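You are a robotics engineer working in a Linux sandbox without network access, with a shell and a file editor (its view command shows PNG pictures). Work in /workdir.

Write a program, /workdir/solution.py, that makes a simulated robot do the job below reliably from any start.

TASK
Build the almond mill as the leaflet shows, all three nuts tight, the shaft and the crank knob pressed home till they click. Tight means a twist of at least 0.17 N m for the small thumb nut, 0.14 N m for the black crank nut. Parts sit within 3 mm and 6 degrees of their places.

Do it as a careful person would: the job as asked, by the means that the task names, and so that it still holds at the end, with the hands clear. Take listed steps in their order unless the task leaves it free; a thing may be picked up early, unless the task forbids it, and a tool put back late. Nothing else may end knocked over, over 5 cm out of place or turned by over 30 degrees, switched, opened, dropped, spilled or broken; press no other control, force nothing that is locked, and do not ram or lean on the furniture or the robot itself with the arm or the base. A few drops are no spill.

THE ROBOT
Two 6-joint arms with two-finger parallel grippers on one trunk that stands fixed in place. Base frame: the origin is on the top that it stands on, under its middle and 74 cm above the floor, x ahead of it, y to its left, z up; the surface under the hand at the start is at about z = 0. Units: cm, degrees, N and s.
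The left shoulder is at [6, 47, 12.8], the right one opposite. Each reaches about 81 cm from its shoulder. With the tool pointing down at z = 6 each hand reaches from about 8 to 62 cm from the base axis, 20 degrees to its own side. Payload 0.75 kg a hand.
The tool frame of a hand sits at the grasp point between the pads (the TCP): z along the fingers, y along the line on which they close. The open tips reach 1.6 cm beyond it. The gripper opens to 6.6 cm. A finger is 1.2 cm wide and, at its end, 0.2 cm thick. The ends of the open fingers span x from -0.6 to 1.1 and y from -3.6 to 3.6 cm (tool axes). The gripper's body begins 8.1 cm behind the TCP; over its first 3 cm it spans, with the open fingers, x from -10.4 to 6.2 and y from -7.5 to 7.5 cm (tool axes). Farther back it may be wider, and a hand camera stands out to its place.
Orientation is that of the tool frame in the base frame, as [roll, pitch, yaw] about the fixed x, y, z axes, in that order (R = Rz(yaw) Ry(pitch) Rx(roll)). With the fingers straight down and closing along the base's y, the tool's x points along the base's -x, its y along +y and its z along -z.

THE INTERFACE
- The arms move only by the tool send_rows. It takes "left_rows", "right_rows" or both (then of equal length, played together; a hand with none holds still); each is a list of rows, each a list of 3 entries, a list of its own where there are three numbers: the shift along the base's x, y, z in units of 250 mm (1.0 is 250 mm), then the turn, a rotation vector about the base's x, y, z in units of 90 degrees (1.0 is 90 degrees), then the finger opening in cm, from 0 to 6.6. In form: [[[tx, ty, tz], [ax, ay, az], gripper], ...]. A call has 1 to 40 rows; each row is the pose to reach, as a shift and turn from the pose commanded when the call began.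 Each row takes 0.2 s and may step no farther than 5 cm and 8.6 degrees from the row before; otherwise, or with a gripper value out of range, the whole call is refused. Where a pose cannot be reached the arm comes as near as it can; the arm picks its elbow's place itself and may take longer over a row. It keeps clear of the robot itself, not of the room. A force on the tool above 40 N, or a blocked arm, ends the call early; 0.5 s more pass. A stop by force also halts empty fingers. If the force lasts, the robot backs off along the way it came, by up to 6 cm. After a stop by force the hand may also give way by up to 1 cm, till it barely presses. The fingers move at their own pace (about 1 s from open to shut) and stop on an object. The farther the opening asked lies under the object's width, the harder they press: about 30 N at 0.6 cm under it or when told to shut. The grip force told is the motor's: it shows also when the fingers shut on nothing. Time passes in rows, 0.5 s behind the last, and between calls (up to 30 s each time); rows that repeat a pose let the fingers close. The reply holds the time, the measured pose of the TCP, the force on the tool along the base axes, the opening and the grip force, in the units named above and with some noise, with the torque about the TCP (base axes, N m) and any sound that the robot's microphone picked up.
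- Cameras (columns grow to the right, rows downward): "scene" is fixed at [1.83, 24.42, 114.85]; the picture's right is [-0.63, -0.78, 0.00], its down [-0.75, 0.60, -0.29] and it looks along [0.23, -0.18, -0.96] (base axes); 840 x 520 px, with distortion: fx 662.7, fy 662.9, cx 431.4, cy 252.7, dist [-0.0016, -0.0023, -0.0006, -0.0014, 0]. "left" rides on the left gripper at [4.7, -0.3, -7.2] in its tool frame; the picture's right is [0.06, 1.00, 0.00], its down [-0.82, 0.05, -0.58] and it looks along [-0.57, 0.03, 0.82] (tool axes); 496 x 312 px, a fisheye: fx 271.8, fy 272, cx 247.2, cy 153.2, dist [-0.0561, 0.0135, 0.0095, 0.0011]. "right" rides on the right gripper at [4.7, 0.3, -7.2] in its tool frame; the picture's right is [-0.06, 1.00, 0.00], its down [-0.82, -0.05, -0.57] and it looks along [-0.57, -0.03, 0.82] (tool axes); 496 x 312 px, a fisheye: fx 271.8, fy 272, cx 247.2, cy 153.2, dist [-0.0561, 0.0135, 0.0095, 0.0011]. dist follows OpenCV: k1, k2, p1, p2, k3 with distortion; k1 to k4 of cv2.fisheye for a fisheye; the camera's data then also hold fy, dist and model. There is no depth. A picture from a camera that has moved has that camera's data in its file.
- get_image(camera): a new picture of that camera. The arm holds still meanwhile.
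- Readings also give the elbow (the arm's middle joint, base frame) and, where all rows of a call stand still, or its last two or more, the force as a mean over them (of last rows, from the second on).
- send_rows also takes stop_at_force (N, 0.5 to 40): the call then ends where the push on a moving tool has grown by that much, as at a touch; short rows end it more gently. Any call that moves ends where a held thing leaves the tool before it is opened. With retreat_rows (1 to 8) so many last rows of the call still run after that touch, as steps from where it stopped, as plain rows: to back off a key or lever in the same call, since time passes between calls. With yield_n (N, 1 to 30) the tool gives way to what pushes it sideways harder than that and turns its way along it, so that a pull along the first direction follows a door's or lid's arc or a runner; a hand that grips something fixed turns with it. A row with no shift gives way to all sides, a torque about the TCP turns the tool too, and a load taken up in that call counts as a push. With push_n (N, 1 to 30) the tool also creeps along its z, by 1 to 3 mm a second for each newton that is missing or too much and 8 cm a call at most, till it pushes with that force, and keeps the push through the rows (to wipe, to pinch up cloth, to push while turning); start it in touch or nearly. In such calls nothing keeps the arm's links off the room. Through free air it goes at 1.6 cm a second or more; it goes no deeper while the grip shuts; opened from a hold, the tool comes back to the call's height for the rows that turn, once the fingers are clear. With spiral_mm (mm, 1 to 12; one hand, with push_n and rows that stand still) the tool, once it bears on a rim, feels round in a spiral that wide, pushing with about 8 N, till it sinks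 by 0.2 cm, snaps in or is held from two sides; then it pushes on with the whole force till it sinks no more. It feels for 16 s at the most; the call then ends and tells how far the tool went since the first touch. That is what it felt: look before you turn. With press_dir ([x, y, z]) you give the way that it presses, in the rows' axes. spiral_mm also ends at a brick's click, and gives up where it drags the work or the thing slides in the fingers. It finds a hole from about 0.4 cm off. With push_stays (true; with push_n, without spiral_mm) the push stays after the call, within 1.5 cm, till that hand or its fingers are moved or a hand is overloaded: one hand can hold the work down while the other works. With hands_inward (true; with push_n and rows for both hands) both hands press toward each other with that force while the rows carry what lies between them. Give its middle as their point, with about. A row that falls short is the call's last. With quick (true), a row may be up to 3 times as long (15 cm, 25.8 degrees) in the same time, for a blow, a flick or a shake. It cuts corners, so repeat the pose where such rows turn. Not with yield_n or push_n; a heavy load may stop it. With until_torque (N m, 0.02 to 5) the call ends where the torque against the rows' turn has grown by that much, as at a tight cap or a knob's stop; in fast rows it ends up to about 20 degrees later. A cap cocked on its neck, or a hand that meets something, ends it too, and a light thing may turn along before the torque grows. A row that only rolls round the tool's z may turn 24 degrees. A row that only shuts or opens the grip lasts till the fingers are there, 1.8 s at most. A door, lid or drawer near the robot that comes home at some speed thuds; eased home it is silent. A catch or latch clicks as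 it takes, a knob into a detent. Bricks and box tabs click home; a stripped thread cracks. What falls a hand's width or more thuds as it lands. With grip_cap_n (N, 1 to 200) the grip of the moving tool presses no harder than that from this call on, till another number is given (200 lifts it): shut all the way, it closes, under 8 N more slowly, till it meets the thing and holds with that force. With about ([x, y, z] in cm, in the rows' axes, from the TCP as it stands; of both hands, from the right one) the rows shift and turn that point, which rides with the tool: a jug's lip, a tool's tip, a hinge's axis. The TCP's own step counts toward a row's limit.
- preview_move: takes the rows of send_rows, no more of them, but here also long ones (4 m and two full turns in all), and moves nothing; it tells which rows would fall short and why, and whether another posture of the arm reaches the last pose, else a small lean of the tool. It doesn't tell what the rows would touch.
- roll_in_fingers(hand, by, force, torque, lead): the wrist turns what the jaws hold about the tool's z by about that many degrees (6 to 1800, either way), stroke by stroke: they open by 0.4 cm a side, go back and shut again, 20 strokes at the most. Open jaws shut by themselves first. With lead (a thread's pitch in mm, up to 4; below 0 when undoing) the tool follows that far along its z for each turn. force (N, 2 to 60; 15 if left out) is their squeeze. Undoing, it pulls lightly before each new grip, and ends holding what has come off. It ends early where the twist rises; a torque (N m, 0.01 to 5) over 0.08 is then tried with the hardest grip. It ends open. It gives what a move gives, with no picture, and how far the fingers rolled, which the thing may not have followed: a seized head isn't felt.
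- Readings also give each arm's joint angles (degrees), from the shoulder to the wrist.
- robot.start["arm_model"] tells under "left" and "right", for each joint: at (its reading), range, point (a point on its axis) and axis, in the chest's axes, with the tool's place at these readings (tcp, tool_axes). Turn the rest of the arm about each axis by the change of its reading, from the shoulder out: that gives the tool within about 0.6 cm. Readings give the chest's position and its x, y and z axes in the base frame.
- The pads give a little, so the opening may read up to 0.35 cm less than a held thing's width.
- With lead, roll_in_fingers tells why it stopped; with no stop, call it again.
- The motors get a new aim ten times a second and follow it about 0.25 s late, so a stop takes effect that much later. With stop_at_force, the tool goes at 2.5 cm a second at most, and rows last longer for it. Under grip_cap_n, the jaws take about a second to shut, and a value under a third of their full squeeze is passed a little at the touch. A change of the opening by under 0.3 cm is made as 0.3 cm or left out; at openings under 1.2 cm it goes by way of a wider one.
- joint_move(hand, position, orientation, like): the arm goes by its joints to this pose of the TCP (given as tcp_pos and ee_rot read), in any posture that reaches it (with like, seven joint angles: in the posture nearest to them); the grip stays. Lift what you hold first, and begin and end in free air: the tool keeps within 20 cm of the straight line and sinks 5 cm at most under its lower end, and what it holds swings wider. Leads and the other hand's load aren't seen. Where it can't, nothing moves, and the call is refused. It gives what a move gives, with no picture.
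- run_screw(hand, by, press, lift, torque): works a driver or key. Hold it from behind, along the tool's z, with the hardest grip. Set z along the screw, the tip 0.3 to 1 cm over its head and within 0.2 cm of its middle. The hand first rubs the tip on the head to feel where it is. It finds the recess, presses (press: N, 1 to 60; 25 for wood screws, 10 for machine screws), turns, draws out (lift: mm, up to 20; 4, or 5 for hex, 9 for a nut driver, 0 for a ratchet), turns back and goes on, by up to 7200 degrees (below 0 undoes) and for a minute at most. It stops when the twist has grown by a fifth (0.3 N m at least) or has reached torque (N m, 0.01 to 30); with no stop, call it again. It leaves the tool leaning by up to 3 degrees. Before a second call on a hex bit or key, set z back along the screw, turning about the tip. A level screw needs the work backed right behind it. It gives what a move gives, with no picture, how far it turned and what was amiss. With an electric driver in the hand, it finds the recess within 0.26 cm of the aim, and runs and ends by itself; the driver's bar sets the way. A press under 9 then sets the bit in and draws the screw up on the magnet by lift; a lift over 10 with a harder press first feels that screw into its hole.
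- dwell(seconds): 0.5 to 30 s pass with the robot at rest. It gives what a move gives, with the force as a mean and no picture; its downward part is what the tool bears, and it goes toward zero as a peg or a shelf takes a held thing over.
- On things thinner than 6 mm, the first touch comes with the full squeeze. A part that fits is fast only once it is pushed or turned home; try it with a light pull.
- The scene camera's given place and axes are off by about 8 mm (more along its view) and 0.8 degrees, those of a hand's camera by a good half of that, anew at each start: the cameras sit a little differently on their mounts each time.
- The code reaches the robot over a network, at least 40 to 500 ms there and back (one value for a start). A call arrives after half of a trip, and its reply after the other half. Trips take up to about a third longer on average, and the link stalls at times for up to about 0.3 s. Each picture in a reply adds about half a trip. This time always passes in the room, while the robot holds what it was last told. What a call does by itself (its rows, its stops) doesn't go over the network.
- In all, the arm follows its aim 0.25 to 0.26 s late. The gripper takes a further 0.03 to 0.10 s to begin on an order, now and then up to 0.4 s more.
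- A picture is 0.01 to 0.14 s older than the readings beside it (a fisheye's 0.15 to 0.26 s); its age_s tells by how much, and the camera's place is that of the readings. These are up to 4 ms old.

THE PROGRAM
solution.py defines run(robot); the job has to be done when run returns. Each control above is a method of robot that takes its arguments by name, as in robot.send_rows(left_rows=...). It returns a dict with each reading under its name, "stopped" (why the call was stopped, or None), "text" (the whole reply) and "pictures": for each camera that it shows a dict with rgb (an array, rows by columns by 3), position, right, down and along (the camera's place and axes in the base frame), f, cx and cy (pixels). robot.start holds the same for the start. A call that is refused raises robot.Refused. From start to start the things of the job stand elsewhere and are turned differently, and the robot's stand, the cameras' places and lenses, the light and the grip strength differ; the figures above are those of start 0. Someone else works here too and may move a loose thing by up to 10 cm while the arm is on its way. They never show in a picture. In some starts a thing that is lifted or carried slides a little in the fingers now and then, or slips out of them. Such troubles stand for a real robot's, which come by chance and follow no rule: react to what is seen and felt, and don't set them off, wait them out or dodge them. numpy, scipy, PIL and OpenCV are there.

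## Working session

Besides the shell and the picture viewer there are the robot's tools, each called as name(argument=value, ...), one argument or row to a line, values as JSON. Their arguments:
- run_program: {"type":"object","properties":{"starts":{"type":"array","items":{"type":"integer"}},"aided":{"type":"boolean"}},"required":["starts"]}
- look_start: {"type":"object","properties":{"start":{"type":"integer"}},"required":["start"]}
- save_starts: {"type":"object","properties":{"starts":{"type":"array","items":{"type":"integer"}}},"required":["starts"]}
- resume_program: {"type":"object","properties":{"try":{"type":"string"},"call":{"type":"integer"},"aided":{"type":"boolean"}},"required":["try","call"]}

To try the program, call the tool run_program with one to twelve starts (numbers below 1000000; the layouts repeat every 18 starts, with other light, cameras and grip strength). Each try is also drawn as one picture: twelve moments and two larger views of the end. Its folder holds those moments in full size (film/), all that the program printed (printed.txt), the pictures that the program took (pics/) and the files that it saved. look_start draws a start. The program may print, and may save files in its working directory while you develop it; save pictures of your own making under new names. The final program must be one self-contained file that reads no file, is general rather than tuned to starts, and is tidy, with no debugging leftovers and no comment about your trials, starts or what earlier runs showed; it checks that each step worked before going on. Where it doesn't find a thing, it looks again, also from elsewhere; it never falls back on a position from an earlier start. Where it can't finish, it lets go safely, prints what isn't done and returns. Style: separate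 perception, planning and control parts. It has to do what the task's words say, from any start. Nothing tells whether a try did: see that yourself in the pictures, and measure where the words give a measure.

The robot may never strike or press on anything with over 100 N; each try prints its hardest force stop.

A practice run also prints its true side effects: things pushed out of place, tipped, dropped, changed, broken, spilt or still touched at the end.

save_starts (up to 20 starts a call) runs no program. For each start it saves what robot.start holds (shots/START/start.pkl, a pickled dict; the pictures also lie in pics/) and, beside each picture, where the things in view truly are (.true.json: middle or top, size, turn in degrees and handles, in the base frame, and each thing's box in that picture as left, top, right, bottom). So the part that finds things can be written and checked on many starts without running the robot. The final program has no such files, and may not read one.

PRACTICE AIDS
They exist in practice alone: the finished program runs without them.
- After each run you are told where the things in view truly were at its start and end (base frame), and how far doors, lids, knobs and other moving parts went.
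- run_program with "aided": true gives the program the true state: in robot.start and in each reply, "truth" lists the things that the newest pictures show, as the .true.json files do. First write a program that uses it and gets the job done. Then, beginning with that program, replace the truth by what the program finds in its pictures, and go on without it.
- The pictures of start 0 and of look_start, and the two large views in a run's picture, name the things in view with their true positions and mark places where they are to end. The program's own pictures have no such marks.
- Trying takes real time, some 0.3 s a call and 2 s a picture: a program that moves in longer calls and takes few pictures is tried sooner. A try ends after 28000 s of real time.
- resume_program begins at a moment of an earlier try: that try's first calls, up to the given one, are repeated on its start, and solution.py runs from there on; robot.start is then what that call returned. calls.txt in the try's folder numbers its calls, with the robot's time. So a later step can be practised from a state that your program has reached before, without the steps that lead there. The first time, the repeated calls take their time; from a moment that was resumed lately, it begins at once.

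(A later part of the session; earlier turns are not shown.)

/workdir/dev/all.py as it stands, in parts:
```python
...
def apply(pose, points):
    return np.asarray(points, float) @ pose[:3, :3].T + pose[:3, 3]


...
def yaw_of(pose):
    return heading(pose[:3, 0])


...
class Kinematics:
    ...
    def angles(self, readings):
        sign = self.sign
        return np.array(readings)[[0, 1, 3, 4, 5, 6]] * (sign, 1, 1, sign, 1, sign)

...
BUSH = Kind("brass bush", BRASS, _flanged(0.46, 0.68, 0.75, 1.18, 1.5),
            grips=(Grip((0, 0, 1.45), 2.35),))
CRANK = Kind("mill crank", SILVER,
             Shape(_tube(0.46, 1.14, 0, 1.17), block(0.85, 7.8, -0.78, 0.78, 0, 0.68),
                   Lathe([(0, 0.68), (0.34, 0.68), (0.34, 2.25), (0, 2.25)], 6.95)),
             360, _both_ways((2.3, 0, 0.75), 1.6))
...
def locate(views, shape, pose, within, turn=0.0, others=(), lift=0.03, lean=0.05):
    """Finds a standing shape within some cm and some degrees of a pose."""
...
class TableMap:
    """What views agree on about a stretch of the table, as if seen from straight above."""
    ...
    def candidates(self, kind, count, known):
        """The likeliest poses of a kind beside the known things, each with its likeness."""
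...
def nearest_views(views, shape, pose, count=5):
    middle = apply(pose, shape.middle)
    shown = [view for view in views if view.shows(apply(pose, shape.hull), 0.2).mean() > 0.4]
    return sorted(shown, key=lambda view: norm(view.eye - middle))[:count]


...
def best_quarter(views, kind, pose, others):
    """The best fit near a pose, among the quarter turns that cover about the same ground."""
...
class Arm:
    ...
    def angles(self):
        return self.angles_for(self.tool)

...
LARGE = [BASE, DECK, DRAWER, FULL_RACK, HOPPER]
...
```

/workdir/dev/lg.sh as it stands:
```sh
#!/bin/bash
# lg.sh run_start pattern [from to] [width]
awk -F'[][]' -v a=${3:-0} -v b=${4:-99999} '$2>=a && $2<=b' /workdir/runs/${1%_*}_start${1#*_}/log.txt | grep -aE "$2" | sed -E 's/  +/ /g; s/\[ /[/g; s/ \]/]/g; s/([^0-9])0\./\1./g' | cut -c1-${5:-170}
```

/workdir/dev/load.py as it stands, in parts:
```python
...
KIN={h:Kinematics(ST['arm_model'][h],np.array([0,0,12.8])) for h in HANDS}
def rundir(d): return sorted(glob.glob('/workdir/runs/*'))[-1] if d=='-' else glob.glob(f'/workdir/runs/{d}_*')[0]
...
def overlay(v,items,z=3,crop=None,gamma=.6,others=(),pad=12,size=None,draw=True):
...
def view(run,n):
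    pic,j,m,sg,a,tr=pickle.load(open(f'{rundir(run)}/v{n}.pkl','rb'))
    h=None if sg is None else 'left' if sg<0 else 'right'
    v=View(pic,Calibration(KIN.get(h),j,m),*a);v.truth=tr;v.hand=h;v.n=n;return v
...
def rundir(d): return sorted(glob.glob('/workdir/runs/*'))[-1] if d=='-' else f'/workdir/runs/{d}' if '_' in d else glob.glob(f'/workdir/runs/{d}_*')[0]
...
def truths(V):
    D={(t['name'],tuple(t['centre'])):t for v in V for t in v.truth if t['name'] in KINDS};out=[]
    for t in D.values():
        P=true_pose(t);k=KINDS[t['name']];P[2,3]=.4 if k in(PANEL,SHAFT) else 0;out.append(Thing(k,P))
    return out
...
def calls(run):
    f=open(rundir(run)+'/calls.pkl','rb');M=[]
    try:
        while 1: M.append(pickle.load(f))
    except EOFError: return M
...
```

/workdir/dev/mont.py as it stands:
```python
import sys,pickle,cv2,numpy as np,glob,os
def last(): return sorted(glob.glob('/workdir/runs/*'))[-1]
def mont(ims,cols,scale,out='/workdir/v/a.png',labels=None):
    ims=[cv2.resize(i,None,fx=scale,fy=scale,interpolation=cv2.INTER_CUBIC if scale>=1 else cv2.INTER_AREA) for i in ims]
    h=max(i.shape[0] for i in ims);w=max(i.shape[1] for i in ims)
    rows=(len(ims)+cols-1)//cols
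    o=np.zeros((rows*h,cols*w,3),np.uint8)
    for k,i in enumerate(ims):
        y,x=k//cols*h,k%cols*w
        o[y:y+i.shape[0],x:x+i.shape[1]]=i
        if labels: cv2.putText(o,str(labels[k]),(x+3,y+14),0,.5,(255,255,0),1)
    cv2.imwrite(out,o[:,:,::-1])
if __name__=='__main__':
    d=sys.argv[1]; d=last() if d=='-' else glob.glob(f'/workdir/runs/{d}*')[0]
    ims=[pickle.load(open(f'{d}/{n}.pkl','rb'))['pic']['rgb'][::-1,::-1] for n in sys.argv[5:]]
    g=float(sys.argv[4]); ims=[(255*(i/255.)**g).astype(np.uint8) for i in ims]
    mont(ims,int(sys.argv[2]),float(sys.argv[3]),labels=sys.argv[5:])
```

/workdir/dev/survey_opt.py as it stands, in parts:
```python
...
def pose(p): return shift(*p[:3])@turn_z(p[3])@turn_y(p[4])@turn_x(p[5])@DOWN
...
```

run_program(
  starts=[18,19,20,21,22,23,24,25],
  aided=true,
)

```text
start 18: the program ran to its end; ended at 800 s after 498 calls; force stops 0; side effects: none; picture: runs/028_start18/film.png
truly, at the start (base frame, cm): mill base middle [35.1, 9.7, 4.5], turned -81.0 degrees; side panel middle [40.6, 26.5, 2.9], turned -90.0 degrees; side panel middle [44.6, 26.5, 2.9], turned -90.0 degrees; side panel middle [48.6, 26.5, 2.9], turned -90.0 degrees; meal drawer middle [14.6, 11.1, 2.4], turned -176.0 degrees; green deck plate middle [44.7, 48.4, 1.1], turned -112.0 degrees; cone burr middle [42.8, -15.3, 1.1], turned -162.0 degrees; ring burr middle [15.8, -8.7, 1.1], turned -176.0 degrees; feed worm middle [24.7, -25.8, 1.1], turned -54.0 degrees; copper hopper middle [53.8, -20.3, 2.4], turned 97.0 degrees; black bridge middle [39.4, -25.7, 0.7], turned 146.0 degrees; brass bush middle [49.2, 7.3, 0.8], turned 128.0 degrees; mill crank middle [13.9, -1.2, 1.1], turned 178.0 degrees; copper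 spacer middle [18.5, -27.5, 0.4], turned 46.0 degrees; small thumb nut middle [12.6, 36.4, 0.8], turned -168.0 degrees; small thumb nut middle [22.8, 31.7, 0.8], turned -32.0 degrees
truly, at the end (base frame, cm): mill base middle [35.1, 9.7, 4.5], turned -81.0 degrees; side panel middle [36.0, 4.4, 4.1], turned 9.0 degrees; meal drawer middle [33.7, 9.5, 4.0], turned -81.0 degrees; green deck plate middle [35.2, 9.6, 7.7], turned 99.0 degrees; cone burr middle [42.8, -15.3, 1.1], turned -162.0 degrees; ring burr middle [15.8, -8.7, 1.1], turned -176.0 degrees; feed worm middle [24.7, -25.8, 1.1], turned -54.0 degrees; copper hopper middle [53.8, -20.3, 2.4], turned 97.0 degrees; black bridge middle [39.4, -25.7, 0.7], turned 146.0 degrees; brass bush middle [49.2, 7.3, 0.8], turned 128.0 degrees; mill crank middle [13.9, -1.2, 1.1], turned 178.0 degrees; copper spacer middle [18.5, -27.5, 0.4], turned 46.0 degrees; small thumb nut middle [10.6, 35.1, 0.8], turned -158.0 degrees; small thumb nut middle [41.4, 5.1, 8.3], turned 14.0 degrees; mill shaft middle [47.6, -3.5, 6.1], turned -90.0 degrees; black crank nut middle [33.4, 24.0, 0.8], turned -52.0 degrees
Stopped: the robot refused send_rows: row 1 steps farther than a row can; nothing moved. Not done: small thumb nut, mill shaft, cone burr, ring burr, feed worm, copper hopper, black bridge, brass bush, mill crank, copper spacer, black crank nut, crank knob.

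start 19: the program ran to its end; ended at 1750 s after 1115 calls; force stops 0; side effects: none; picture: runs/028_start19/film.png
truly, at the start (base frame, cm): mill base middle [27.8, 12.8, 4.5], turned -75.0 degrees; side panel middle [40.6, 26.5, 2.9], turned -90.0 degrees; side panel middle [44.6, 26.5, 2.9], turned -90.0 degrees; side panel middle [48.6, 26.5, 2.9], turned -90.0 degrees; meal drawer middle [24.4, 35.3, 2.4], turned 2.0 degrees; green deck plate middle [45.1, 49.9, 1.1], turned -162.0 degrees; cone burr middle [11.3, 8.7, 1.1], turned -105.0 degrees; ring burr middle [20.5, -3.9, 1.1], turned -61.0 degrees; feed worm middle [31.2, -16.0, 1.1], turned -91.0 degrees; copper hopper middle [54.1, -21.6, 2.4], turned 99.0 degrees; black bridge middle [39.8, -8.1, 0.7], turned 112.0 degrees; brass bush middle [47.4, 11.1, 0.8], turned 48.0 degrees; mill crank middle [24.0, -15.9, 1.1], turned -75.0 degrees; copper spacer middle [42.0, 13.3, 0.4], turned -62.0 degrees; small thumb nut middle [33.6, 27.7, 0.8], turned 126.0 degrees; mill shaft middle [47.6, -3.5, 6.1], turned -90.0 degrees
truly, at the end (base frame, cm): mill base middle [27.8, 12.8, 4.5], turned -75.0 degrees; side panel middle [29.3, 7.7, 4.1], turned 15.0 degrees; meal drawer middle [26.2, 12.4, 4.0], turned -75.0 degrees; green deck plate middle [27.8, 12.8, 7.7], turned 105.0 degrees; cone burr middle [27.8, 12.8, 9.3], turned -88.0 degrees; ring burr middle [27.7, 12.7, 8.7], turned -45.0 degrees; feed worm middle [27.8, 12.7, 11.4], turned -40.0 degrees; copper hopper middle [27.7, 12.6, 11.2], turned 90.0 degrees; black bridge middle [27.8, 12.7, 13.8], turned 105.0 degrees; brass bush middle [27.8, 12.7, 14.5], turned 35.0 degrees; mill crank middle [13.0, -7.2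, 1.1], turned -77.0 degrees; copper spacer middle [42.0, 13.3, 0.4], turned -62.0 degrees; small thumb nut middle [34.5, 8.9, 8.3], turned 68.0 degrees; small thumb nut middle [21.0, 16.7, 8.3], turned 109.0 degrees; mill shaft middle [27.8, 12.8, 12.7], turned -75.0 degrees; black crank nut middle [13.2, 22.3, 0.8], turned 16.0 degrees
Stopped: the robot refused send_rows: row 1 steps farther than a row can; nothing moved. Not done: mill crank, copper spacer, black crank nut, crank knob.

start 20: the program ran to its end; ended at 1093 s after 729 calls; force stops 0; side effects: none; picture: runs/028_start20/film.png
truly, at the start (base frame, cm): mill base middle [34.6, 10.0, 4.5], turned -90.0 degrees; side panel middle [40.6, 26.5, 2.9], turned -90.0 degrees; side panel middle [44.6, 26.5, 2.9], turned -90.0 degrees; side panel middle [48.6, 26.5, 2.9], turned -90.0 degrees; meal drawer middle [17.4, 17.6, 2.4], turned -96.0 degrees; green deck plate middle [30.9, 42.5, 1.1], turned 41.0 degrees; cone burr middle [62.0, -15.7, 1.1], turned -97.0 degrees; ring burr middle [35.7, -13.4, 1.1], turned -131.0 degrees; feed worm middle [29.8, 28.2, 1.1], turned 140.0 degrees; copper hopper middle [45.5, -16.3, 2.4], turned -90.0 degrees; black bridge middle [23.9, -7.5, 0.7], turned 97.0 degrees; brass bush middle [39.8, -4.4, 0.8], turned -17.0 degrees; mill crank middle [14.8, -19.8, 1.1], turned 49.0 degrees; copper spacer middle [9.9, 8.4, 0.4], turned 90.0 degrees; small thumb nut middle [47.1, 10.3, 0.8], turned 16.0 degrees; small thumb nut middle [47.5, 37.6, 0.8], turned -22.0 degrees
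truly, at the end (base frame, cm): mill base middle [34.6, 10.0, 4.5], turned -90.0 degrees; side panel middle [34.6, 4.7, 4.1], turned 0.0 degrees; meal drawer middle [33.1, 10.0, 4.0], turned -90.0 degrees; green deck plate middle [34.7, 10.0, 7.7], turned -90.0 degrees; cone burr middle [19.3, -5.2, 1.1], turned 125.0 degrees; ring burr middle [35.7, -13.4, 1.1], turned -131.0 degrees; feed worm middle [29.8, 28.2, 1.1], turned 140.0 degrees; copper hopper middle [45.5, -16.3, 2.4], turned -90.0 degrees; black bridge middle [23.9, -7.5, 0.7], turned 97.0 degrees; brass bush middle [39.8, -4.4, 0.8], turned -17.0 degrees; mill crank middle [14.8, -19.8, 1.1], turned 49.0 degrees; copper spacer middle [9.9, 8.4, 0.4], turned 90.0 degrees; small thumb nut middle [29.1, 15.5, 8.3], turned -30.0 degrees; small thumb nut middle [40.1, 4.5, 8.3], turned -68.0 degrees; mill shaft middle [34.7, 10.0, 12.7], turned -116.0 degrees; black crank nut middle [19.9, 27.0, 0.8], turned 66.0 degrees
Stopped: the robot refused send_rows: row 1 steps farther than a row can; nothing moved. Not done: cone burr, ring burr, feed worm, copper hopper, black bridge, brass bush, mill crank, copper spacer, black crank nut, crank knob.

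start 21: the program ran to its end; ended at 2155 s after 1189 calls; force stops 0; side effects: none; picture: runs/028_start21/film.png
truly, at the start (base frame, cm): mill base middle [30.9, 4.2, 4.5], turned -162.0 degrees; side panel middle [35.6, 21.5, 2.9], turned -90.0 degrees; side panel middle [39.6, 21.5, 2.9], turned -90.0 degrees; side panel middle [43.6, 21.5, 2.9], turned -90.0 degrees; meal drawer middle [11.0, 22.2, 2.4], turned -95.0 degrees; green deck plate middle [43.2, 35.1, 1.1], turned -87.0 degrees; cone burr middle [17.4, -0.2, 1.1], turned 30.0 degrees; ring burr middle [10.5, -0.8, 1.1], turned -8.0 degrees; feed worm middle [33.2, -8.8, 1.1], turned 19.0 degrees; copper hopper middle [36.3, -29.9, 2.4], turned -93.0 degrees; black bridge middle [24.3, -31.7, 0.7], turned -111.0 degrees; brass bush middle [8.5, -15.2, 0.8], turned -84.0 degrees; mill crank middle [22.2, -13.5, 1.1], turned -116.0 degrees; copper spacer middle [28.7, -16.1, 0.4], turned 139.0 degrees; small thumb nut middle [4.1, 32.5, 0.8], turned 174.0 degrees; small thumb nut middle [24.6, 21.2, 0.8], turned -159.0 degrees
truly, at the end (base frame, cm): mill base middle [29.4, 6.1, 4.5], turned -164.0 degrees; side panel middle [31.0, 0.9, 4.1], turned 16.0 degrees; side panel middle [24.3, 4.5, 4.1], turned -74.0 degrees; side panel middle [34.6, 7.5, 4.1], turned -74.0 degrees; meal drawer middle [29.0, 7.5, 4.0], turned -164.0 degrees; green deck plate middle [29.4, 6.0, 7.7], turned -164.0 degrees; cone burr middle [29.4, 6.0, 9.3], turned 52.0 degrees; ring burr middle [29.4, 6.0, 8.7], turned -20.0 degrees; feed worm middle [29.4, 6.0, 11.4], turned 54.0 degrees; copper hopper middle [29.3, 6.0, 11.2], turned 46.0 degrees; black bridge middle [29.4, 5.9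, 13.8], turned 16.0 degrees; brass bush middle [29.4, 6.0, 14.5], turned -82.0 degrees; mill crank middle [26.2, 5.0, 16.1], turned -163.0 degrees; copper spacer middle [28.7, -16.1, 0.4], turned 139.0 degrees; small thumb nut middle [33.2, 12.9, 8.3], turned -170.0 degrees; small thumb nut middle [25.7, -0.8, 8.3], turned 159.0 degrees
Stopped: the mill crank cannot be found. Not done: mill crank, copper spacer, black crank nut, crank knob.

start 22: the program ran to its end; ended at 1820 s after 1090 calls; force stops 0; side effects: none; picture: runs/028_start22/film.png
truly, at the start (base frame, cm): mill base middle [27.8, 5.7, 4.5], turned -88.0 degrees; side panel middle [35.6, 21.5, 2.9], turned -90.0 degrees; side panel middle [39.6, 21.5, 2.9], turned -90.0 degrees; side panel middle [43.6, 21.5, 2.9], turned -90.0 degrees; meal drawer middle [19.3, 23.1, 2.4], turned 87.0 degrees; green deck plate middle [40.7, 36.4, 1.1], turned 6.0 degrees; cone burr middle [40.4, 7.4, 1.1], turned -62.0 degrees; ring burr middle [30.3, 23.0, 1.1], turned 172.0 degrees; feed worm middle [15.6, -5.2, 1.1], turned -17.0 degrees; copper hopper middle [39.4, -19.5, 2.4], turned 31.0 degrees; black bridge middle [15.6, -27.2, 0.7], turned -58.0 degrees; brass bush middle [29.4, -6.4, 0.8], turned -63.0 degrees; mill crank middle [3.8, -10.6, 1.1], turned -1.0 degrees; copper spacer middle [18.8, -17.4, 0.4], turned -8.0 degrees; small thumb nut middle [3.5, 14.8, 0.8], turned -130.0 degrees; small thumb nut middle [27.2, 42.0, 0.8], turned -25.0 degrees
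truly, at the end (base frame, cm): mill base middle [27.8, 5.6, 4.5], turned -88.0 degrees; side panel middle [28.0, 0.4, 4.1], turned 2.0 degrees; meal drawer middle [26.3, 5.7, 4.0], turned -88.0 degrees; green deck plate middle [27.9, 5.6, 7.7], turned -88.0 degrees; cone burr middle [27.9, 5.6, 9.3], turned -81.0 degrees; ring burr middle [28.0, 5.5, 8.7], turned 155.0 degrees; feed worm middle [27.9, 5.6, 11.4], turned 11.0 degrees; copper hopper middle [28.0, 5.6, 11.2], turned 141.0 degrees; black bridge middle [27.9, 5.6, 13.8], turned -88.0 degrees; brass bush middle [13.8, -5.8, 0.8], turned -52.0 degrees; mill crank middle [3.8, -10.6, 1.1], turned -1.0 degrees; copper spacer middle [18.8, -17.4, 0.4], turned -8.0 degrees; small thumb nut middle [22.2, 11.0, 8.3], turned -148.0 degrees; small thumb nut middle [33.5, 0.3, 8.3], turned -103.0 degrees; mill shaft middle [27.9, 5.6, 12.7], turned -73.0 degrees; black crank nut middle [11.9, 13.1, 0.8], turned 18.0 degrees
Stopped: a pose lies beyond the left arm's reach. Not done: brass bush, mill crank, copper spacer, black crank nut, crank knob.

start 23: the program ran to its end; ended at 519 s after 305 calls; force stops 0; side effects: none; picture: runs/028_start23/film.png
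truly, at the start (base frame, cm): mill base middle [33.3, 9.9, 4.5], turned -95.0 degrees; side panel middle [40.6, 26.5, 2.9], turned -90.0 degrees; side panel middle [44.6, 26.5, 2.9], turned -90.0 degrees; side panel middle [48.6, 26.5, 2.9], turned -90.0 degrees; meal drawer middle [24.5, 25.9, 2.4], turned -92.0 degrees; green deck plate middle [47.7, 48.2, 1.1], turned 177.0 degrees; cone burr middle [46.2, 10.3, 1.1], turned -61.0 degrees; ring burr middle [22.6, -5.1, 1.1], turned 13.0 degrees; feed worm middle [13.8, 8.4, 1.1], turned -108.0 degrees; copper hopper middle [46.9, -18.4, 2.4], turned 1.0 degrees; black bridge middle [9.5, -9.3, 0.7], turned 163.0 degrees; brass bush middle [45.2, 1.5, 0.8], turned 155.0 degrees; mill crank middle [13.0, 1.5, 1.1], turned 30.0 degrees; copper spacer middle [20.8, -21.2, 0.4], turned -160.0 degrees; small thumb nut middle [9.2, 28.8, 0.8], turned -67.0 degrees; small thumb nut middle [19.4, 46.1, 0.8], turned -44.0 degrees
truly, at the end (base frame, cm): mill base middle [33.3, 9.9, 4.5], turned -95.0 degrees; side panel middle [32.9, 4.5, 4.1], turned -5.0 degrees; meal drawer middle [31.8, 10.0, 4.0], turned -94.0 degrees; green deck plate middle [33.3, 9.8, 7.7], turned 85.0 degrees; cone burr middle [46.2, 10.3, 1.1], turned -61.0 degrees; ring burr middle [22.6, -5.1, 1.1], turned 13.0 degrees; feed worm middle [13.8, 8.4, 1.1], turned -108.0 degrees; copper hopper middle [46.9, -18.4, 2.4], turned 1.0 degrees; black bridge middle [9.5, -9.3, 0.7], turned 163.0 degrees; brass bush middle [45.2, 1.5, 0.8], turned 155.0 degrees; mill crank middle [13.0, 1.5, 1.1], turned 30.0 degrees; copper spacer middle [20.8, -21.2, 0.4], turned -160.0 degrees; small thumb nut middle [9.2, 28.8, 0.8], turned -67.0 degrees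; small thumb nut middle [19.4, 46.1, 0.8], turned -44.0 degrees; mill shaft middle [47.6, -3.5, 6.1], turned -90.0 degrees; black crank nut middle [35.2, 25.4, 0.8], turned -103.0 degrees
Stopped: the robot refused send_rows: row 1 steps farther than a row can; nothing moved. Not done: small thumb nut, small thumb nut, mill shaft, cone burr, ring burr, feed worm, copper hopper, black bridge, brass bush, mill crank, copper spacer, black crank nut, crank knob.

start 24: the program ran to its end; ended at 2435 s after 1277 calls; force stops 0; side effects: none; picture: runs/028_start24/film.png
truly, at the start (base frame, cm): mill base middle [34.4, 7.6, 4.5], turned -90.0 degrees; side panel middle [40.6, 26.5, 2.9], turned -90.0 degrees; side panel middle [44.6, 26.5, 2.9], turned -90.0 degrees; side panel middle [48.6, 26.5, 2.9], turned -90.0 degrees; meal drawer middle [15.0, -0.6, 2.4], turned -93.0 degrees; green deck plate middle [45.1, 46.3, 1.1], turned -131.0 degrees; cone burr middle [46.1, 13.8, 1.1], turned -38.0 degrees; ring burr middle [20.3, 14.4, 1.1], turned -72.0 degrees; feed worm middle [45.4, 7.0, 1.1], turned -130.0 degrees; copper hopper middle [46.3, -23.3, 2.4], turned 165.0 degrees; black bridge middle [35.8, -8.7, 0.7], turned -131.0 degrees; brass bush middle [21.8, -13.1, 0.8], turned -169.0 degrees; mill crank middle [20.6, -18.6, 1.1], turned -10.0 degrees; copper spacer middle [48.6, -8.4, 0.4], turned -169.0 degrees; small thumb nut middle [9.8, 32.1, 0.8], turned -140.0 degrees; small thumb nut middle [17.2, 31.6, 0.8], turned -73.0 degrees
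truly, at the end (base frame, cm): mill base middle [32.8, 9.9, 4.5], turned -89.0 degrees; side panel middle [38.1, 9.9, 4.1], turned -89.0 degrees; side panel middle [32.9, 4.5, 4.1], turned 1.0 degrees; side panel middle [32.6, 15.2, 4.1], turned 1.0 degrees; meal drawer middle [31.2, 9.8, 4.0], turned -89.0 degrees; green deck plate middle [32.8, 9.8, 7.7], turned 91.0 degrees; cone burr middle [32.8, 9.8, 9.3], turned -52.0 degrees; ring burr middle [32.8, 9.8, 8.7], turned -73.0 degrees; feed worm middle [32.8, 9.8, 11.4], turned -144.0 degrees; copper hopper middle [32.7, 9.8, 11.2], turned -93.0 degrees; black bridge middle [32.8, 9.8, 13.8], turned -89.0 degrees; brass bush middle [21.8, -13.1, 0.8], turned -169.0 degrees; mill crank middle [36.1, 10.3, 15.3], turned 8.0 degrees; copper spacer middle [48.6, -8.4, 0.4], turned -169.0 degrees; small thumb nut middle [38.4, 4.5, 8.3], turned -146.0 degrees; small thumb nut middle [27.2, 15.3, 8.3], turned -90.0 degrees
Stopped: the mill crank cannot be found. Not done: mill crank, copper spacer, black crank nut, crank knob.

start 25: the program ran to its end; ended at 1146 s after 624 calls; force stops 0; side effects: none; picture: runs/028_start25/film.png
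truly, at the start (base frame, cm): mill base middle [39.1, 8.2, 4.5], turned -102.0 degrees; side panel middle [40.6, 26.5, 2.9], turned -90.0 degrees; side panel middle [44.6, 26.5, 2.9], turned -90.0 degrees; side panel middle [48.6, 26.5, 2.9], turned -90.0 degrees; meal drawer middle [8.6, 28.2, 2.4], turned 85.0 degrees; green deck plate middle [33.3, 48.5, 1.1], turned 89.0 degrees; cone burr middle [42.9, -5.6, 1.1], turned 103.0 degrees; ring burr middle [22.7, -4.6, 1.1], turned -145.0 degrees; feed worm middle [34.2, -5.9, 1.1], turned -13.0 degrees; copper hopper middle [45.1, -14.0, 2.4], turned -90.0 degrees; black bridge middle [19.2, -17.3, 0.7], turned -52.0 degrees; brass bush middle [33.1, -17.5, 0.8], turned 35.0 degrees; mill crank middle [37.2, -26.9, 1.1], turned -143.0 degrees; copper spacer middle [46.9, -24.9, 0.4], turned -167.0 degrees; small thumb nut middle [33.5, 30.7, 0.8], turned 174.0 degrees; small thumb nut middle [20.0, 42.2, 0.8], turned 145.0 degrees
truly, at the end (base frame, cm): mill base middle [37.2, 10.3, 4.5], turned -102.0 degrees; side panel middle [38.3, 15.5, 4.1], turned -12.0 degrees; meal drawer middle [35.7, 10.6, 4.0], turned -103.0 degrees; green deck plate middle [37.3, 10.2, 7.7], turned 78.0 degrees; cone burr middle [42.9, -5.6, 1.1], turned 103.0 degrees; ring burr middle [22.7, -4.6, 1.1], turned -145.0 degrees; feed worm middle [34.2, -5.9, 1.1], turned -13.0 degrees; copper hopper middle [45.1, -14.0, 2.4], turned -90.0 degrees; black bridge middle [19.2, -17.3, 0.7], turned -52.0 degrees; brass bush middle [33.2, -17.4, 0.8], turned 23.0 degrees; mill crank middle [37.2, -26.9, 1.1], turned -143.0 degrees; copper spacer middle [46.9, -24.9, 0.4], turned -167.0 degrees; small thumb nut middle [41.4, 3.7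, 8.3], turned 127.0 degrees; small thumb nut middle [33.1, 16.9, 9.0], turned 119.0 degrees; mill shaft middle [47.6, -3.5, 6.1], turned -90.0 degrees; black crank nut middle [66.0, 31.4, 0.8], turned 141.0 degrees
Stopped: the small thumb nut cannot be found. Not done: small thumb nut, mill shaft, cone burr, ring burr, feed worm, copper hopper, black bridge, brass bush, mill crank, copper spacer, black crank nut, crank knob.
```

```bash
cd /workdir/dev; for s in 18 19 20 21 22 23 24 25; do echo == $s; ./lg.sh 028_$s 'SETBACK|GIVEUP|MISSING|FOUND|STUCK' | uniq -f1 | head -14; done
```

```text
== 18
[40] MISSING [] 18
[260] SETBACK the robot refused send_rows: row 1 steps farther than a row can; nothing moved
[443] FOUND small thumb nut [12.32 36.28 .75] yaw -.0 tilt .0 ([12.5, 36.4, .8], -165.0, 0)
[455] SETBACK the robot refused send_rows: row 1 steps farther than a row can; nothing moved
[483] SETBACK the small thumb nut is not where it should be
[484] SETBACK the robot refused send_rows: row 1 steps farther than a row can; nothing moved
[487] GIVEUP the robot refused send_rows: row 1 steps farther than a row can; nothing moved
== 19
[40] MISSING [] 18
[242] SETBACK the small thumb nut is not where it should be
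[261] SETBACK the left arm was stopped: stopped in row 5 (left hand): the held thing left the tool; the commanded pose is now the measured one
[268] FOUND small thumb nut [33.49 27.71 .75] yaw -.0 tilt .0 ([33.5, 27.2, .8], 131.0, 0)
[444] FOUND small thumb nut [8.16 22.7 .75] yaw -.0 tilt .0 ([8.2, 22.7, .8], 97.0, 0)
[819] SETBACK the copper hopper is not where it should be
[827] FOUND copper hopper [15.95 -5.6 2.38] yaw -.0 tilt .0 ([15.4, -5.9, 2.4], 91.0, 0)
[843] SETBACK the copper hopper is not where it should be
[851] FOUND copper hopper [15.77 -5.57 2.38] yaw -.0 tilt .0 ([15.2, -5.8, 2.4], 89.0, 0)
[877] STUCK [-. .11 -.03 .53] ([27.9, 12.9, 11.3], 90.0, 3)
[891] STUCK [. .05 .18 .38] ([27.8, 12.7, 11.8], 90.0, 2)
[1052] SETBACK the mill crank is not where it should be
[1060] FOUND mill crank [15.26 -6.47 1.14] yaw -75.0 tilt .0 ([14.6, -6.7, 1.1], -76.0, 0)
[1076] SETBACK the mill crank is not where it should be
== 20
[40] MISSING [] 18
[593] STUCK [.2 .04 .16 .45] None
[615] STUCK [.22 .07 .18 .5] None
[636] STUCK [.18 .03 .16 .49] None
[641] SETBACK the mill shaft does not go in
[712] SETBACK the robot refused send_rows: row 1 steps farther than a row can; nothing moved
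[717] GIVEUP the robot refused send_rows: row 1 steps farther than a row can; nothing moved
== 21
[40] MISSING [] 18
[132] STUCK [.03 .08 .06 4.39] ([24.3, 4.6, 8.5], -74.0, 0)
[673] STUCK [.15 -.06 -.12 .49] ([29.4, 5.8, 12.8], -73.0, 2)
[891] STUCK [-.04 .05 .08 .26] ([29.3, 6.0, 11.6], 45.0, 2)
[1129] SETBACK the robot refused send_rows: row 1 steps farther than a row can; nothing moved
[1187] GIVEUP the mill crank cannot be found
== 22
[40] MISSING [] 18
[109] STUCK [-. .06 .12 4.54] ([27.9, .4, 8.7], 2.0, 1)
[124] STUCK [.03 .01 .12 4.5] ([28.0, .4, 8.6], 2.0, 2)
[147] STUCK [-.03 -.28 .22 3.42] ([27.8, .1, 7.9], 2.0, 18)
[152] SETBACK the side panel does not go in
[198] STUCK [-.15 .13 -.03 4.41] ([27.9, .4, 8.5], 2.0, 0)
[973] STUCK [.05 -.07 -.06 .42] ([27.9, 5.6, 14.1], -88.0, 1)
[1039] SETBACK a pose lies beyond the left arm's reach
[1089] GIVEUP a pose lies beyond the left arm's reach
== 23
[40] MISSING [] 18
[214] SETBACK the green deck plate is not where it should be
[221] FOUND green deck plate [40.45 54.16 1.09] yaw 175.7 tilt .0 ([40.4, 54.3, 1.1], 176.0, 0)
[289] SETBACK the robot refused send_rows: row 1 steps farther than a row can; nothing moved
[294] GIVEUP the robot refused send_rows: row 1 steps farther than a row can; nothing moved
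== 24
[40] MISSING [] 18
[123] STUCK [.04 -.05 .06 4.21] ([32.8, 4.5, 8.3], 1.0, 0)
[260] SETBACK the green deck plate is not where it should be
[267] FOUND green deck plate [53.37 41.26 1.] yaw -128.5 tilt .0 ([53.2, 41.7, 1.1], -128.0, 0)
[1121] STUCK [.09 -.02 .22 .56] ([21.8, -13.1, .8], -169.0, 0)
[1147] SETBACK the mill crank is not where it should be
[1175] FOUND mill crank [17.71 21.65 1.12] yaw -173.8 tilt .0 ([36.1, 10.3, 15.3], 8.0, 5)
[1181] SETBACK the mill crank is not where it should be
[1208] FOUND mill crank [17.72 21.61 1.12] yaw -174.6 tilt .0 ([36.1, 10.3, 15.3], 8.0, 5)
[1214] SETBACK the mill crank is not where it should be
[1276] GIVEUP the mill crank cannot be found
== 25
[40] MISSING [] 18
[509] SETBACK the left arm was stopped: stopped in row 1 (left hand): the held thing left the tool; the commanded pose is now the measured one
[548] FOUND small thumb nut [33.06 -17.49 .75] yaw -.0 tilt .0 ([41.4, 3.7, 8.3], 127.0, 0)
[560] SETBACK the small thumb nut is not where it should be
[623] GIVEUP the small thumb nut cannot be found
```

```bash
cd /workdir/dev; ./lg.sh 028_18 . 245 262 | head -40; echo; ./lg.sh 028_23 . 283 290 | head -20; echo;  ./lg.sh 028_20 . 708 713 | head
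```

```text
[245] . send l 7 t 443.9 [35.0, 9.24, 12.28] F [1.3, -2.6, 3.4] Tz .03 w 6.58 .1
[247] . send l 17 t 448.3 [35.12, 9.28, 12.36] F [1.7, -1.3, 1.9] Tz -.07 w 6.58 .0
[248] TRACK mill base sup .62 82 [-.09 .07 .06] [-.01 -. .34] [35.03 9.77 4.74] yaw -80.2 tilt .1 ([35.1, 9.7, 4.5], -81.0, 0)
[248] PLACED green deck plate sup .67 1615 [.12 .17 -.06] [-.05 -.24 -.41] [35.03 9.77 7.84] yaw -80.2 tilt .1 ([35.2, 9.6, 7.7], 99.0, 0)
[248] CHECKPOINT 5 cpu 47 07:05:28
[248] ===== small thumb nut left cost 1.6 tilt -25 spot [14. 16.]
[249] . send l 18 t 454.1 [13.45, 35.21, 8.73] F [1.7, -1.3, 3.7] Tz -.04 w 6.58 .1 left hand out of reach, approached as far as the arm can: row 14 (row 14: the arm woul
[250] SEEN small thumb nut 1 sup .64 82 [-. .02 -.] [12.4 36.35 .74] yaw -60.0 tilt .0 ([12.6, 36.4, .8], -168.0, 0)
[251] . send l 16 t 458.4 [13.37, 35.24, 8.62] F [-.1, -1.0, 3.1] Tz .04 w 6.58 .1
[252] . send l 6 t 460.4 [13.33, 35.28, 7.67] F [-.6, -.4, 2.4] Tz .01 w 4.06 .1
[253] . send l 7 t 462.5 [13.35, 35.28, 7.56] F [-1.0, -.8, 3.1] Tz .09 w 4.06 .1
[254] . send l 7 t 464.6 [13.39, 35.41, 6.5] F [-.4, -1.1, 3.2] Tz -.02 w 4.06 .0
[254] go .90 lag 3.80 bear -4.8 miss [.72 .05 .25] err [. . . .]
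[255] . send l 3 t 465.9 [13.07, 35.84, 3.96] F [-.8, -2.4, 2.1] Tz -.01 w 4.06 .0
[255] go .45 lag 1.71 bear -5.0 miss [.18 -.03 -.16] err [.43 .03 .15 2.23]
[256] . send l 3 t 467.2 [13.08, 35.92, 2.85] F [.0, -1.1, 3.2] Tz .03 w 4.06 .0
[256] go .00 lag 1.05 bear -3.9 miss [.13 .02 .13] err [.49 .02 .09 2.87]
[257] SEEN small thumb nut 2 sup .67 180 [.05 -.01 -.06] [12.46 36.35 .68] yaw -60.0 tilt .0 ([12.6, 36.4, .8], -168.0, 0)
[257] RIVAL brass bush .45
[258] . send l 2 {'grip_cap_n': 200} t 468.8 [13.05, 35.97, 2.81] F [1.6, -1.9, 3.5] Tz -.04 w 2.27 32.9
[259] . send l 1 t 469.9 [13.02, 36.02, 2.8] F [3.3, -3.6, 3.5] Tz .04 w 2.27 33.0
[260] GRIPPED small thumb nut w 2.27 sup .76 79 moved [. .01 .] d [-.5 .07 .94]
[260] SETBACK the robot refused send_rows: row 1 steps farther than a row can; nothing moved
[261] . send l 2 t 472.6 [12.95, 36.16, 2.74] F [1.8, -3.2, -1.6] Tz -.01 w 3.5 .1
[262] . send l 7 t 474.7 [13.49, 35.38, 10.4] F [-1.5, .3, -4.9] Tz .01 w 3.5 .0

[283] TRACK green deck plate sup .78 728 [.13 -.17 -.09] [.1 -.18 -.23] [33.4 9.57 7.67] yaw -94.7 tilt .2 ([33.3, 9.8, 7.7], 85.0, 0)
[284] . send l 40 t 492.8 [19.37, 46.58, 12.17] F [.9, -.2, 3.2] Tz -.1 w 6.57 .0
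[285] . send l 4 t 494.2 [19.48, 46.59, 9.55] F [.7, 1.3, 2.7] Tz -.09 w 6.57 .0
[286] SEEN small thumb nut 1 sup .63 82 [.01 .02 -.] [19.49 45.95 .72] yaw -135.0 tilt .0 ([19.4, 46.1, .8], -44.0, 0)
[287] . send l 40 t 503.2 [19.31, 46.64, 20.25] F [-.6, -.6, -2.0] Tz .1 w 6.57 .0
[288] . send l 10 t 505.0 [19.36, 46.72, 10.39] F [.4, -1.6, 2.9] Tz .1 w 6.57 .1 left hand out of reach, approached as far as the arm can: row 6 (row 6: the arm would me
[289] . send l 7 t 506.9 [19.3, 46.28, 10.27] F [.9, 1.3, 3.0] Tz -.07 w 4.08 .0 left hand out of reach, approached as far as the arm can: row 6 (row 6: the arm would mee
[289] SETBACK the robot refused send_rows: row 1 steps farther than a row can; nothing moved
[290] . send l 2 t 508.0 [19.28, 46.28, 10.24] F [1.0, -.1, 2.4] Tz .02 w 5.28 .0
[290] ===== small thumb nut left cost 1.6 tilt 7 spot False
[290] SETBACK the robot refused send_rows: row 1 steps farther than a row can; nothing moved

[708] GRIPPED cone burr w 1.72 sup .55 136 moved [. .1 .] d [-.01 -.04 .17]
[709] . send r 5 t 1073.9 [61.67, -17.01, 5.97] F [2.9, 1.9, -3.5] Tz -.1 w 1.72 33.7
[709] go 3.50 lag -.54 bear -4.9 miss [.17 . -.22] err [. . . .]
[710] . send r 40 t 1082.3 [19.51, -4.62, 19.41] F [1.2, 5.7, 1.3] Tz -.04 w 1.72 33.1 right hand out of reach, approached as far as the arm can: row 38 (row 38: joint 5 
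[711] . send r 9 t 1084.7 [18.73, -5.17, 4.8] F [.5, 1.5, 2.4] Tz .07 w 1.72 32.7
[712] HELD cone burr w 1.72 sup [.46 .57 .46] took 1 same [. .01 .] slid .14 swung 1.3 [19.1 -5.26 2.51] yaw 90.3 tilt 9.7 ([19.1, -5.2, 2.6], 128.0, 10)
[712] SETBACK the robot refused send_rows: row 1 steps farther than a row can; nothing moved
[713] . send r 2 t 1086.6 [18.7, -5.19, 4.74] F [.1, -.4, 2.3] Tz .06 w 2.92 .1
[713] SETBACK the robot refused send_rows: row 1 steps farther than a row can; nothing moved
```

```bash
cd /workdir/dev; grep -ah "out of reach" /workdir/runs/028_*/log.txt | sed -E 's/.* t [0-9.]+ //; s/ F \[.*(left|right) hand/ \1/' | cut -c1-420 | head -20; cat > t.py <<'E'
from load import *
for run,ns in (('028_start18',(249,251,252,253,254,255,256,259)),('028_start23',(285,287,288,289)),('028_start20',(710,711))):
  for n,c,k,r,o in calls(run):
    if n in ns:
        h='left' if 'left_rows' in k else 'right'
        print(run,n,'order',o[0][-1],'read',KIN[h].angles(r[h+'_joint angles']), 'rng', o[0].min(0)[3:],o[0].max(0)[3:])
print(KIN['left'].limits)
E
python3 t.py
```

```text
[13.45, 35.21, 8.73] left out of reach, approached as far as the arm can: row 14 (row 14: the arm would meet the robot's body; short by 1.7 cm and 1.0 degrees)
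[13.43, 35.12, 8.75] left out of reach, approached as far as the arm can: row 15 (row 15: the arm would meet the robot's body; short by 1.8 cm and 1.0 degrees)
[13.53, 35.17, 8.96] left out of reach, approached as far as the arm can: row 13 (row 13: the arm would meet the robot's body; short by 2.8 cm and 1.0 degrees)
[13.45, -6.83, 29.81] right out of reach, approached as far as the arm can: row 3 (row 3: joint 5 at its end (1 is at the shoulder); short by 1.4 cm and 0.0 degrees)
[19.51, -4.62, 19.41] right out of reach, approached as far as the arm can: row 38 (row 38: joint 5 at its end (1 is at the shoulder); short by 0.7 cm and 4.0 degrees)
[19.36, 46.72, 10.39] left out of reach, approached as far as the arm can: row 6 (row 6: the arm would meet the robot's body; short by 2.7 cm and 0.0 degrees)
[19.3, 46.28, 10.27] left out of reach, approached as far as the arm can: row 6 (row 6: the arm would meet the robot's body; short by 0.8 cm and 0.0 degrees)
[19.99, 41.56, 7.73] left out of reach, approached as far as the arm can: row 11 (row 11: the arm would meet the robot's body; short by 2.0 cm and 1.0 degrees)
028_start18 249 order [-60.39 -12.56 145.56   1.67  71.42 -76.42] read [-60.  -17.2 140.    1.6  81.1 -76.2] rng [  1.41  71.42 -76.42] [ 1.67 93.66 -3.45]
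028_start18 251 order [-60.37 -12.49 145.69   1.71  71.35  -1.1 ] read [-60.  -16.8 140.    1.5  81.2  -0.7] rng [  1.64  71.35 -73.36] [ 1.71 80.69 -0.98]
028_start18 252 order [-60.37 -10.57 146.67   1.74  68.59  -1.49] read [-59.9 -15.4 141.1   1.4  78.9  -0.8] rng [ 1.62 68.59 -1.49] [ 1.74 79.94 -1.17]
028_start18 253 order [-60.37 -10.47 146.77   1.79  68.52  -1.54] read [-59.8 -15.3 141.2   1.4  78.7  -0.8] rng [ 1.52 68.52 -1.54] [ 1.79 77.54 -1.2 ]
028_start18 254 order [-60.08  -7.61 147.06   1.6   66.56  -1.03] read [-59.4 -13.  142.    1.4  76.7  -0.5] rng [ 1.59 66.56 -1.03] [ 1.6  77.42 -1.01]
028_start18 255 order [-59.66  -2.15 149.14   1.3   59.79  -0.14] read [-59.2  -8.9 144.8   1.1  70.7   0.4] rng [ 1.3  59.79 -0.14] [ 1.3  60.69 -0.14]
028_start18 256 order [-59.43   0.08 150.01   1.19  56.4    0.16] read [-58.8  -7.  145.7   0.9  67.7   0.7] rng [ 1.19 56.4   0.15] [ 1.19 57.3   0.16]
028_start18 259 order [-59.43   0.12 150.22   1.19  56.4    0.16] read [-58.8  -6.9 145.9   0.9  67.6   0.7] rng [ 1.19 56.4   0.16] [ 1.19 56.4   0.16]Traceback (most recent call last):
  File "/workdir/dev/t.py", line 6, in <module>
    print(run,n,'order',o[0][-1],'read',KIN[h].angles(r[h+'_joint angles']), 'rng', o[0].min(0)[3:],o[0].max(0)[3:])
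                        ~^^^
IndexError: list index out of range
```

```bash
cd /workdir/dev; ./lg.sh 028_24 '^\[[0-9]+\] (thing|cal)' 0 50 | head -30;  ./lg.sh 028_24 '^\[[0-9]+\] [A-Z=]' 1000 1150 200 | head -70
```

```text
[40] cal left [.5 .04 . -2.51 -.61 .83] [-.45 .17 .06 -.33 -.05 -.1]
[40] cal right [-2.55 -.75 .55 6.09 1.41 -1.37] [.49 -.28 .04 .18 .34 .13]
[40] thing robot's mast [. . 30.] yaw .0 tilt .0
[40] thing arm's stand [6.01 47.02 9.] yaw .0 tilt .0
[40] thing arm's stand [6.01 -46.98 9.] yaw .0 tilt .0
[40] thing leaflet [59.48 9.75 10.91] yaw 89.4 tilt 119.9
[40] thing mill base [34.38 7.32 4.64] yaw -90.0 tilt .0
[40] thing green deck plate [45.31 45.9 .99] yaw 48.7 tilt .0
[40] thing meal drawer [15.02 -.77 2.29] yaw -93.2 tilt .0
[40] thing panel rack [44.68 26.14 .57] yaw 89.7 tilt .0
[40] thing side panel [48.68 26.12 2.77] yaw 89.7 tilt .0
[40] thing side panel [44.68 26.14 2.77] yaw 89.7 tilt .0
[40] thing side panel [40.68 26.16 2.76] yaw 89.7 tilt .0
[40] thing copper hopper [45.86 -23.49 2.53] yaw .0 tilt .0
[40] thing shaft holder [47.33 -3.75 1.38] yaw .0 tilt .0
[40] thing mill shaft [47.33 -3.75 6.23] yaw .0 tilt .0
[40] thing peg rest [28.9 -10.64 .59] yaw .0 tilt .0
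[40] thing small thumb nut [9.96 31.91 .75] yaw .0 tilt .0
[40] thing small thumb nut [17.42 31.22 .72] yaw -.0 tilt .0
[40] thing cone burr [46.08 13.43 1.04] yaw -.0 tilt .0
[40] thing ring burr [20.4 14.13 1.09] yaw .0 tilt .0
[40] thing feed worm [45.23 6.66 1.14] yaw .0 tilt .0
[40] thing black bridge [35.66 -8.87 .64] yaw 48.8 tilt .0
[40] thing brass bush [17.12 -18.01 .73] yaw .0 tilt .0
[40] thing mill crank [19.59 -15.34 1.15] yaw -131.1 tilt .0
[40] thing copper spacer [48.36 -8.65 .43] yaw .0 tilt .0
[40] thing black crank nut [13.49 21.17 .72] yaw .0 tilt .0
[40] thing crank knob [21.36 21.95 1.8] yaw .0 tilt .0
[1001] SEEN black bridge 1 sup .65 328 [-.07 .18 .] [35.59 -8.68 .64] yaw 48.6 tilt .0 ([35.8, -8.7, .7], -131.0, 0)
[1007] SEEN black bridge 2 sup .80 604 [.04 -.08 .18] [35.63 -8.76 .81] yaw 48.7 tilt .0 ([35.8, -8.7, .7], -131.0, 0)
[1010] GRIPPED black bridge w 2.33 sup .87 258 moved [. .07 .] d [-.04 .01 -.27]
[1013] HELD black bridge w 2.33 sup [.93 .93 .92] took 0 same [. -. .01] slid .06 swung .6 [15.95 -4.12 2.97] yaw 48.9 tilt .3 ([16.0, -4.2, 3.0], -130.0, 0)
[1021] ===== black bridge left cost .4 tilt 0 spot False
[1026] TRACK green deck plate sup .77 212 [-.04 .01 .08] [.06 -.05 -.07] [32.77 9.5 7.6] yaw -89.5 tilt .0 ([32.8, 9.8, 7.7], 91.0, 0)
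[1026] MOUTH sup .53 263 [.02 -.01 .01] [. -. .]
[1028] SEEN black bridge 1 sup .82 305 [-.05 -.24 -.] [15.95 -4.24 .65] yaw -130.7 tilt .0 ([16.0, -4.0, .7], -130.0, 0)
[1034] SEEN black bridge 2 sup .82 570 [-. .01 -.03] [15.95 -4.23 .62] yaw -130.7 tilt .1 ([16.0, -4.0, .7], -130.0, 0)
[1037] GRIPPED black bridge w 2.35 sup .75 244 moved [-. -.18 .] d [-.1 -. -.13]
[1040] HELD black bridge w 2.35 sup [.75 .81 .75] took 1 same [-. -. -.] slid -.03 swung -.4 [32.79 9.45 21.21] yaw -89.7 tilt .6 ([32.8, 9.7, 21.2], -89.0, 1)
[1045] TAP True h -.51 [.02 -. .04] bear -1.0
[1046] HELD black bridge w 2.35 sup [.89 .88 .87] took 0 same [. -. .01] slid .03 swung .3 [32.79 9.47 17.99] yaw -89.5 tilt .6 ([32.8, 9.8, 18.0], -89.0, 0)
[1052] BOTTOM [-.01 -.01 .1 .07]
[1059] TRACK green deck plate sup .78 126 [.01 -.03 -.01] [. .04 .01] [32.78 9.47 7.59] yaw -89.5 tilt .0 ([32.8, 9.8, 7.7], 91.0, 0)
[1059] PLACED black bridge sup .83 484 [.03 -. .07] [.24 .14 -.11] [32.79 9.48 13.65] yaw -89.5 tilt .0 ([32.8, 9.8, 13.8], -89.0, 0)
[1059] CHECKPOINT 13 cpu 84 07:25:51
[1059] ===== brass bush right cost .0 tilt 0 spot [16. -6.]
[1062] SEEN brass bush 1 sup .55 98 [.01 -.18 .] [17.13 -18.2 .73] yaw 60.0 tilt .0 ([21.8, -13.1, .8], -169.0, 0)
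[1068] SEEN brass bush 2 sup .61 207 [.03 .15 -.44] [17.16 -18.05 .29] yaw 60.0 tilt .0 ([21.8, -13.1, .8], -169.0, 0)
[1071] GRIPPED brass bush w 2.06 sup .55 74 moved [. -.08 -.] d [-.23 -.03 .34]
[1074] HELD brass bush w 2.06 sup [.42 .58 .49] took 1 same [. .01 .] slid .09 swung 2.3 [15.83 -6.07 3.04] yaw 75.3 tilt .1 ([21.8, -13.1, .8], -169.0, 0)
[1083] ===== brass bush left cost .7 tilt 0 spot False
[1088] TRACK green deck plate sup .81 172 [.05 .01 .] [-.21 .18 -.63] [32.83 9.49 7.6] yaw -90.1 tilt .0 ([32.8, 9.8, 7.7], 91.0, 0)
[1088] MOUTH sup .51 181 [-.02 -.02 -.] [. . -.]
[1090] SEEN brass bush 1 sup .49 108 [-.11 -.17 -.] [15.89 -6.17 .75] yaw -75.0 tilt .0 ([21.8, -13.1, .8], -169.0, 0)
[1096] SEEN brass bush 2 sup .48 240 [.01 -.14 -.46] [15.9 -6.31 .29] yaw -75.0 tilt .0 ([21.8, -13.1, .8], -169.0, 0)
[1099] GRIPPED brass bush w 2.18 sup .30 98 moved [-. .06 .] d [-.17 .03 .34]
[1102] HELD brass bush w 2.18 sup [.3 .56 .37] took 1 same [-. . -.] slid -.17 swung -4.6 [32.9 9.46 21.49] yaw -59.8 tilt .5 ([21.8, -13.1, .8], -169.0, 0)
[1107] TAP True h -.65 [-.02 -.01 .06] bear .6
[1114] JIG [-.05 -.01 .31 .54]
[1116] JIG [-.05 -.02 .23 .53]
[1118] JIG [-.01 -.02 .13 .53]
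[1120] JIG [.09 -.02 .22 .56]
[1121] STUCK [.09 -.02 .22 .56] ([21.8, -13.1, .8], -169.0, 0)
[1126] TRACK green deck plate sup .78 144 [.01 .01 .02] [-.08 .06 .12] [32.84 9.5 7.62] yaw -90.0 tilt .0 ([32.8, 9.8, 7.7], 91.0, 0)
[1126] MOUTH sup .31 159 [-.01 -.01 -.] [-. . -.]
[1128] HELD brass bush w 2.06 sup [.3 .47 .44] took 1 same [. . .] slid .23 swung 8.6 [32.86 9.5 21.24] yaw -59.8 tilt .5 ([21.8, -13.1, .8], -169.0, 0)
[1132] TAP True h -.47 [-.03 .03 -.] bear .5
[1137] BOTTOM [.02 -.04 -.25 .27]
[1144] TRACK green deck plate sup .82 135 [-.01 .01 -.08] [.2 -.13 .77] [32.83 9.51 7.54] yaw -89.3 tilt .0 ([32.8, 9.8, 7.7], 91.0, 0)
[1144] PLACED brass bush sup .77 134 [.04 .02 .39] [-.07 .39 -.] [32.85 9.52 14.35] yaw -59.5 tilt .0 ([21.8, -13.1, .8], -169.0, 0)
[1144] CHECKPOINT 14 cpu 89 07:28:32
[1144] ===== mill crank right cost .1 tilt 0 spot [18.19 -3.49]
[1147] SEEN mill crank 1 sup .34 301 [-.24 -.13 .] [19.58 -15.65 1.15] yaw -126.2 tilt .0 ([36.1, 10.3, 15.3], 8.0, 5)
[1147] SETBACK the mill crank is not where it should be
```

```bash
cd /workdir/dev; cat > sv.py <<'E'
from load import *
def survey_views(run):
    V=[view(run,n) for n in sorted(int(os.path.basename(f)[1:-4]) for f in glob.glob(rundir(run)+'/v*.pkl'))[:18]]
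    return V
E
cat > t.py <<'E'
from sv import *
V=survey_views('028_start24');T=truths(V)
cr=[t for t in T if t.kind is CRANK][0];bu=[t for t in T if t.kind is BUSH][0]
vs=nearest_views(V,*cr.body);print([v.n for v in vs])
for t in (cr,bu):
    f=locate(nearest_views(V,*t.body),*t.body,.6,3);print(t.kind.name,f.support,f.pose[:3,3],t.pose[:3,3])
tab=TableMap(V)
known=[t for t in T if t.kind in LARGE]
for k in (CRANK,BUSH):
  for l,p in tab.candidates(k,8,known):
    f=best_quarter(nearest_views(V,k.shape,p),k,p,[]);print(k.name,apply(p,k.shape.middle),round(yaw_of(p)),'like %.2f sup %.2f'%(l,f.support))
mont([overlay(v,[cr.body,bu.body],crop=0,size=300,pad=30) for v in vs],5,1)
E
python3 t.py
```

```text
[40, 34, 30, 28, 36]
mill crank 0.1786875708332795 [ 17.77 -17.36   0.01] [ 17.32 -18.02   0.  ]
brass bush 0.17792071585661823 [ 22.35 -12.45   0.01] [ 21.8 -13.1   0. ]
mill crank [56.75  0.    1.12] 96 like 0.84 sup 0.37
mill crank [13.75 33.5   1.12] -8 like 0.90 sup 0.29
mill crank [ 22.5  -22.25   1.12] -8 like 1.00 sup 0.29
mill crank [ 29.   -42.     1.12] 0 like 0.88 sup 0.28
mill crank [62.75  6.    1.12] 32 like 0.78 sup 0.33
mill crank [ 20.75 -13.5    1.12] -164 like 0.99 sup 0.23
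mill crank [65.5  13.5   1.12] -132 like 0.84 sup 0.27
mill crank [ 29.75 -11.     1.12] -164 like 0.98 sup 0.24
brass bush [10.   34.    0.75] 0 like 0.65 sup 0.40
brass bush [61.   16.25  0.75] 0 like 0.10 sup 0.35
brass bush [67.25 14.    0.75] 0 like 0.10 sup 0.39
brass bush [62.   11.    0.75] 0 like 0.09 sup 0.33
brass bush [19.25 30.75  0.75] 0 like 0.08 sup 0.26
brass bush [ 67.25 -10.75   0.75] 0 like 0.10 sup 0.30
brass bush [62.5  -0.25  0.75] 0 like 0.18 sup 0.36
brass bush [ 24.75 -12.75   0.75] 0 like 0.09 sup 0.36
```

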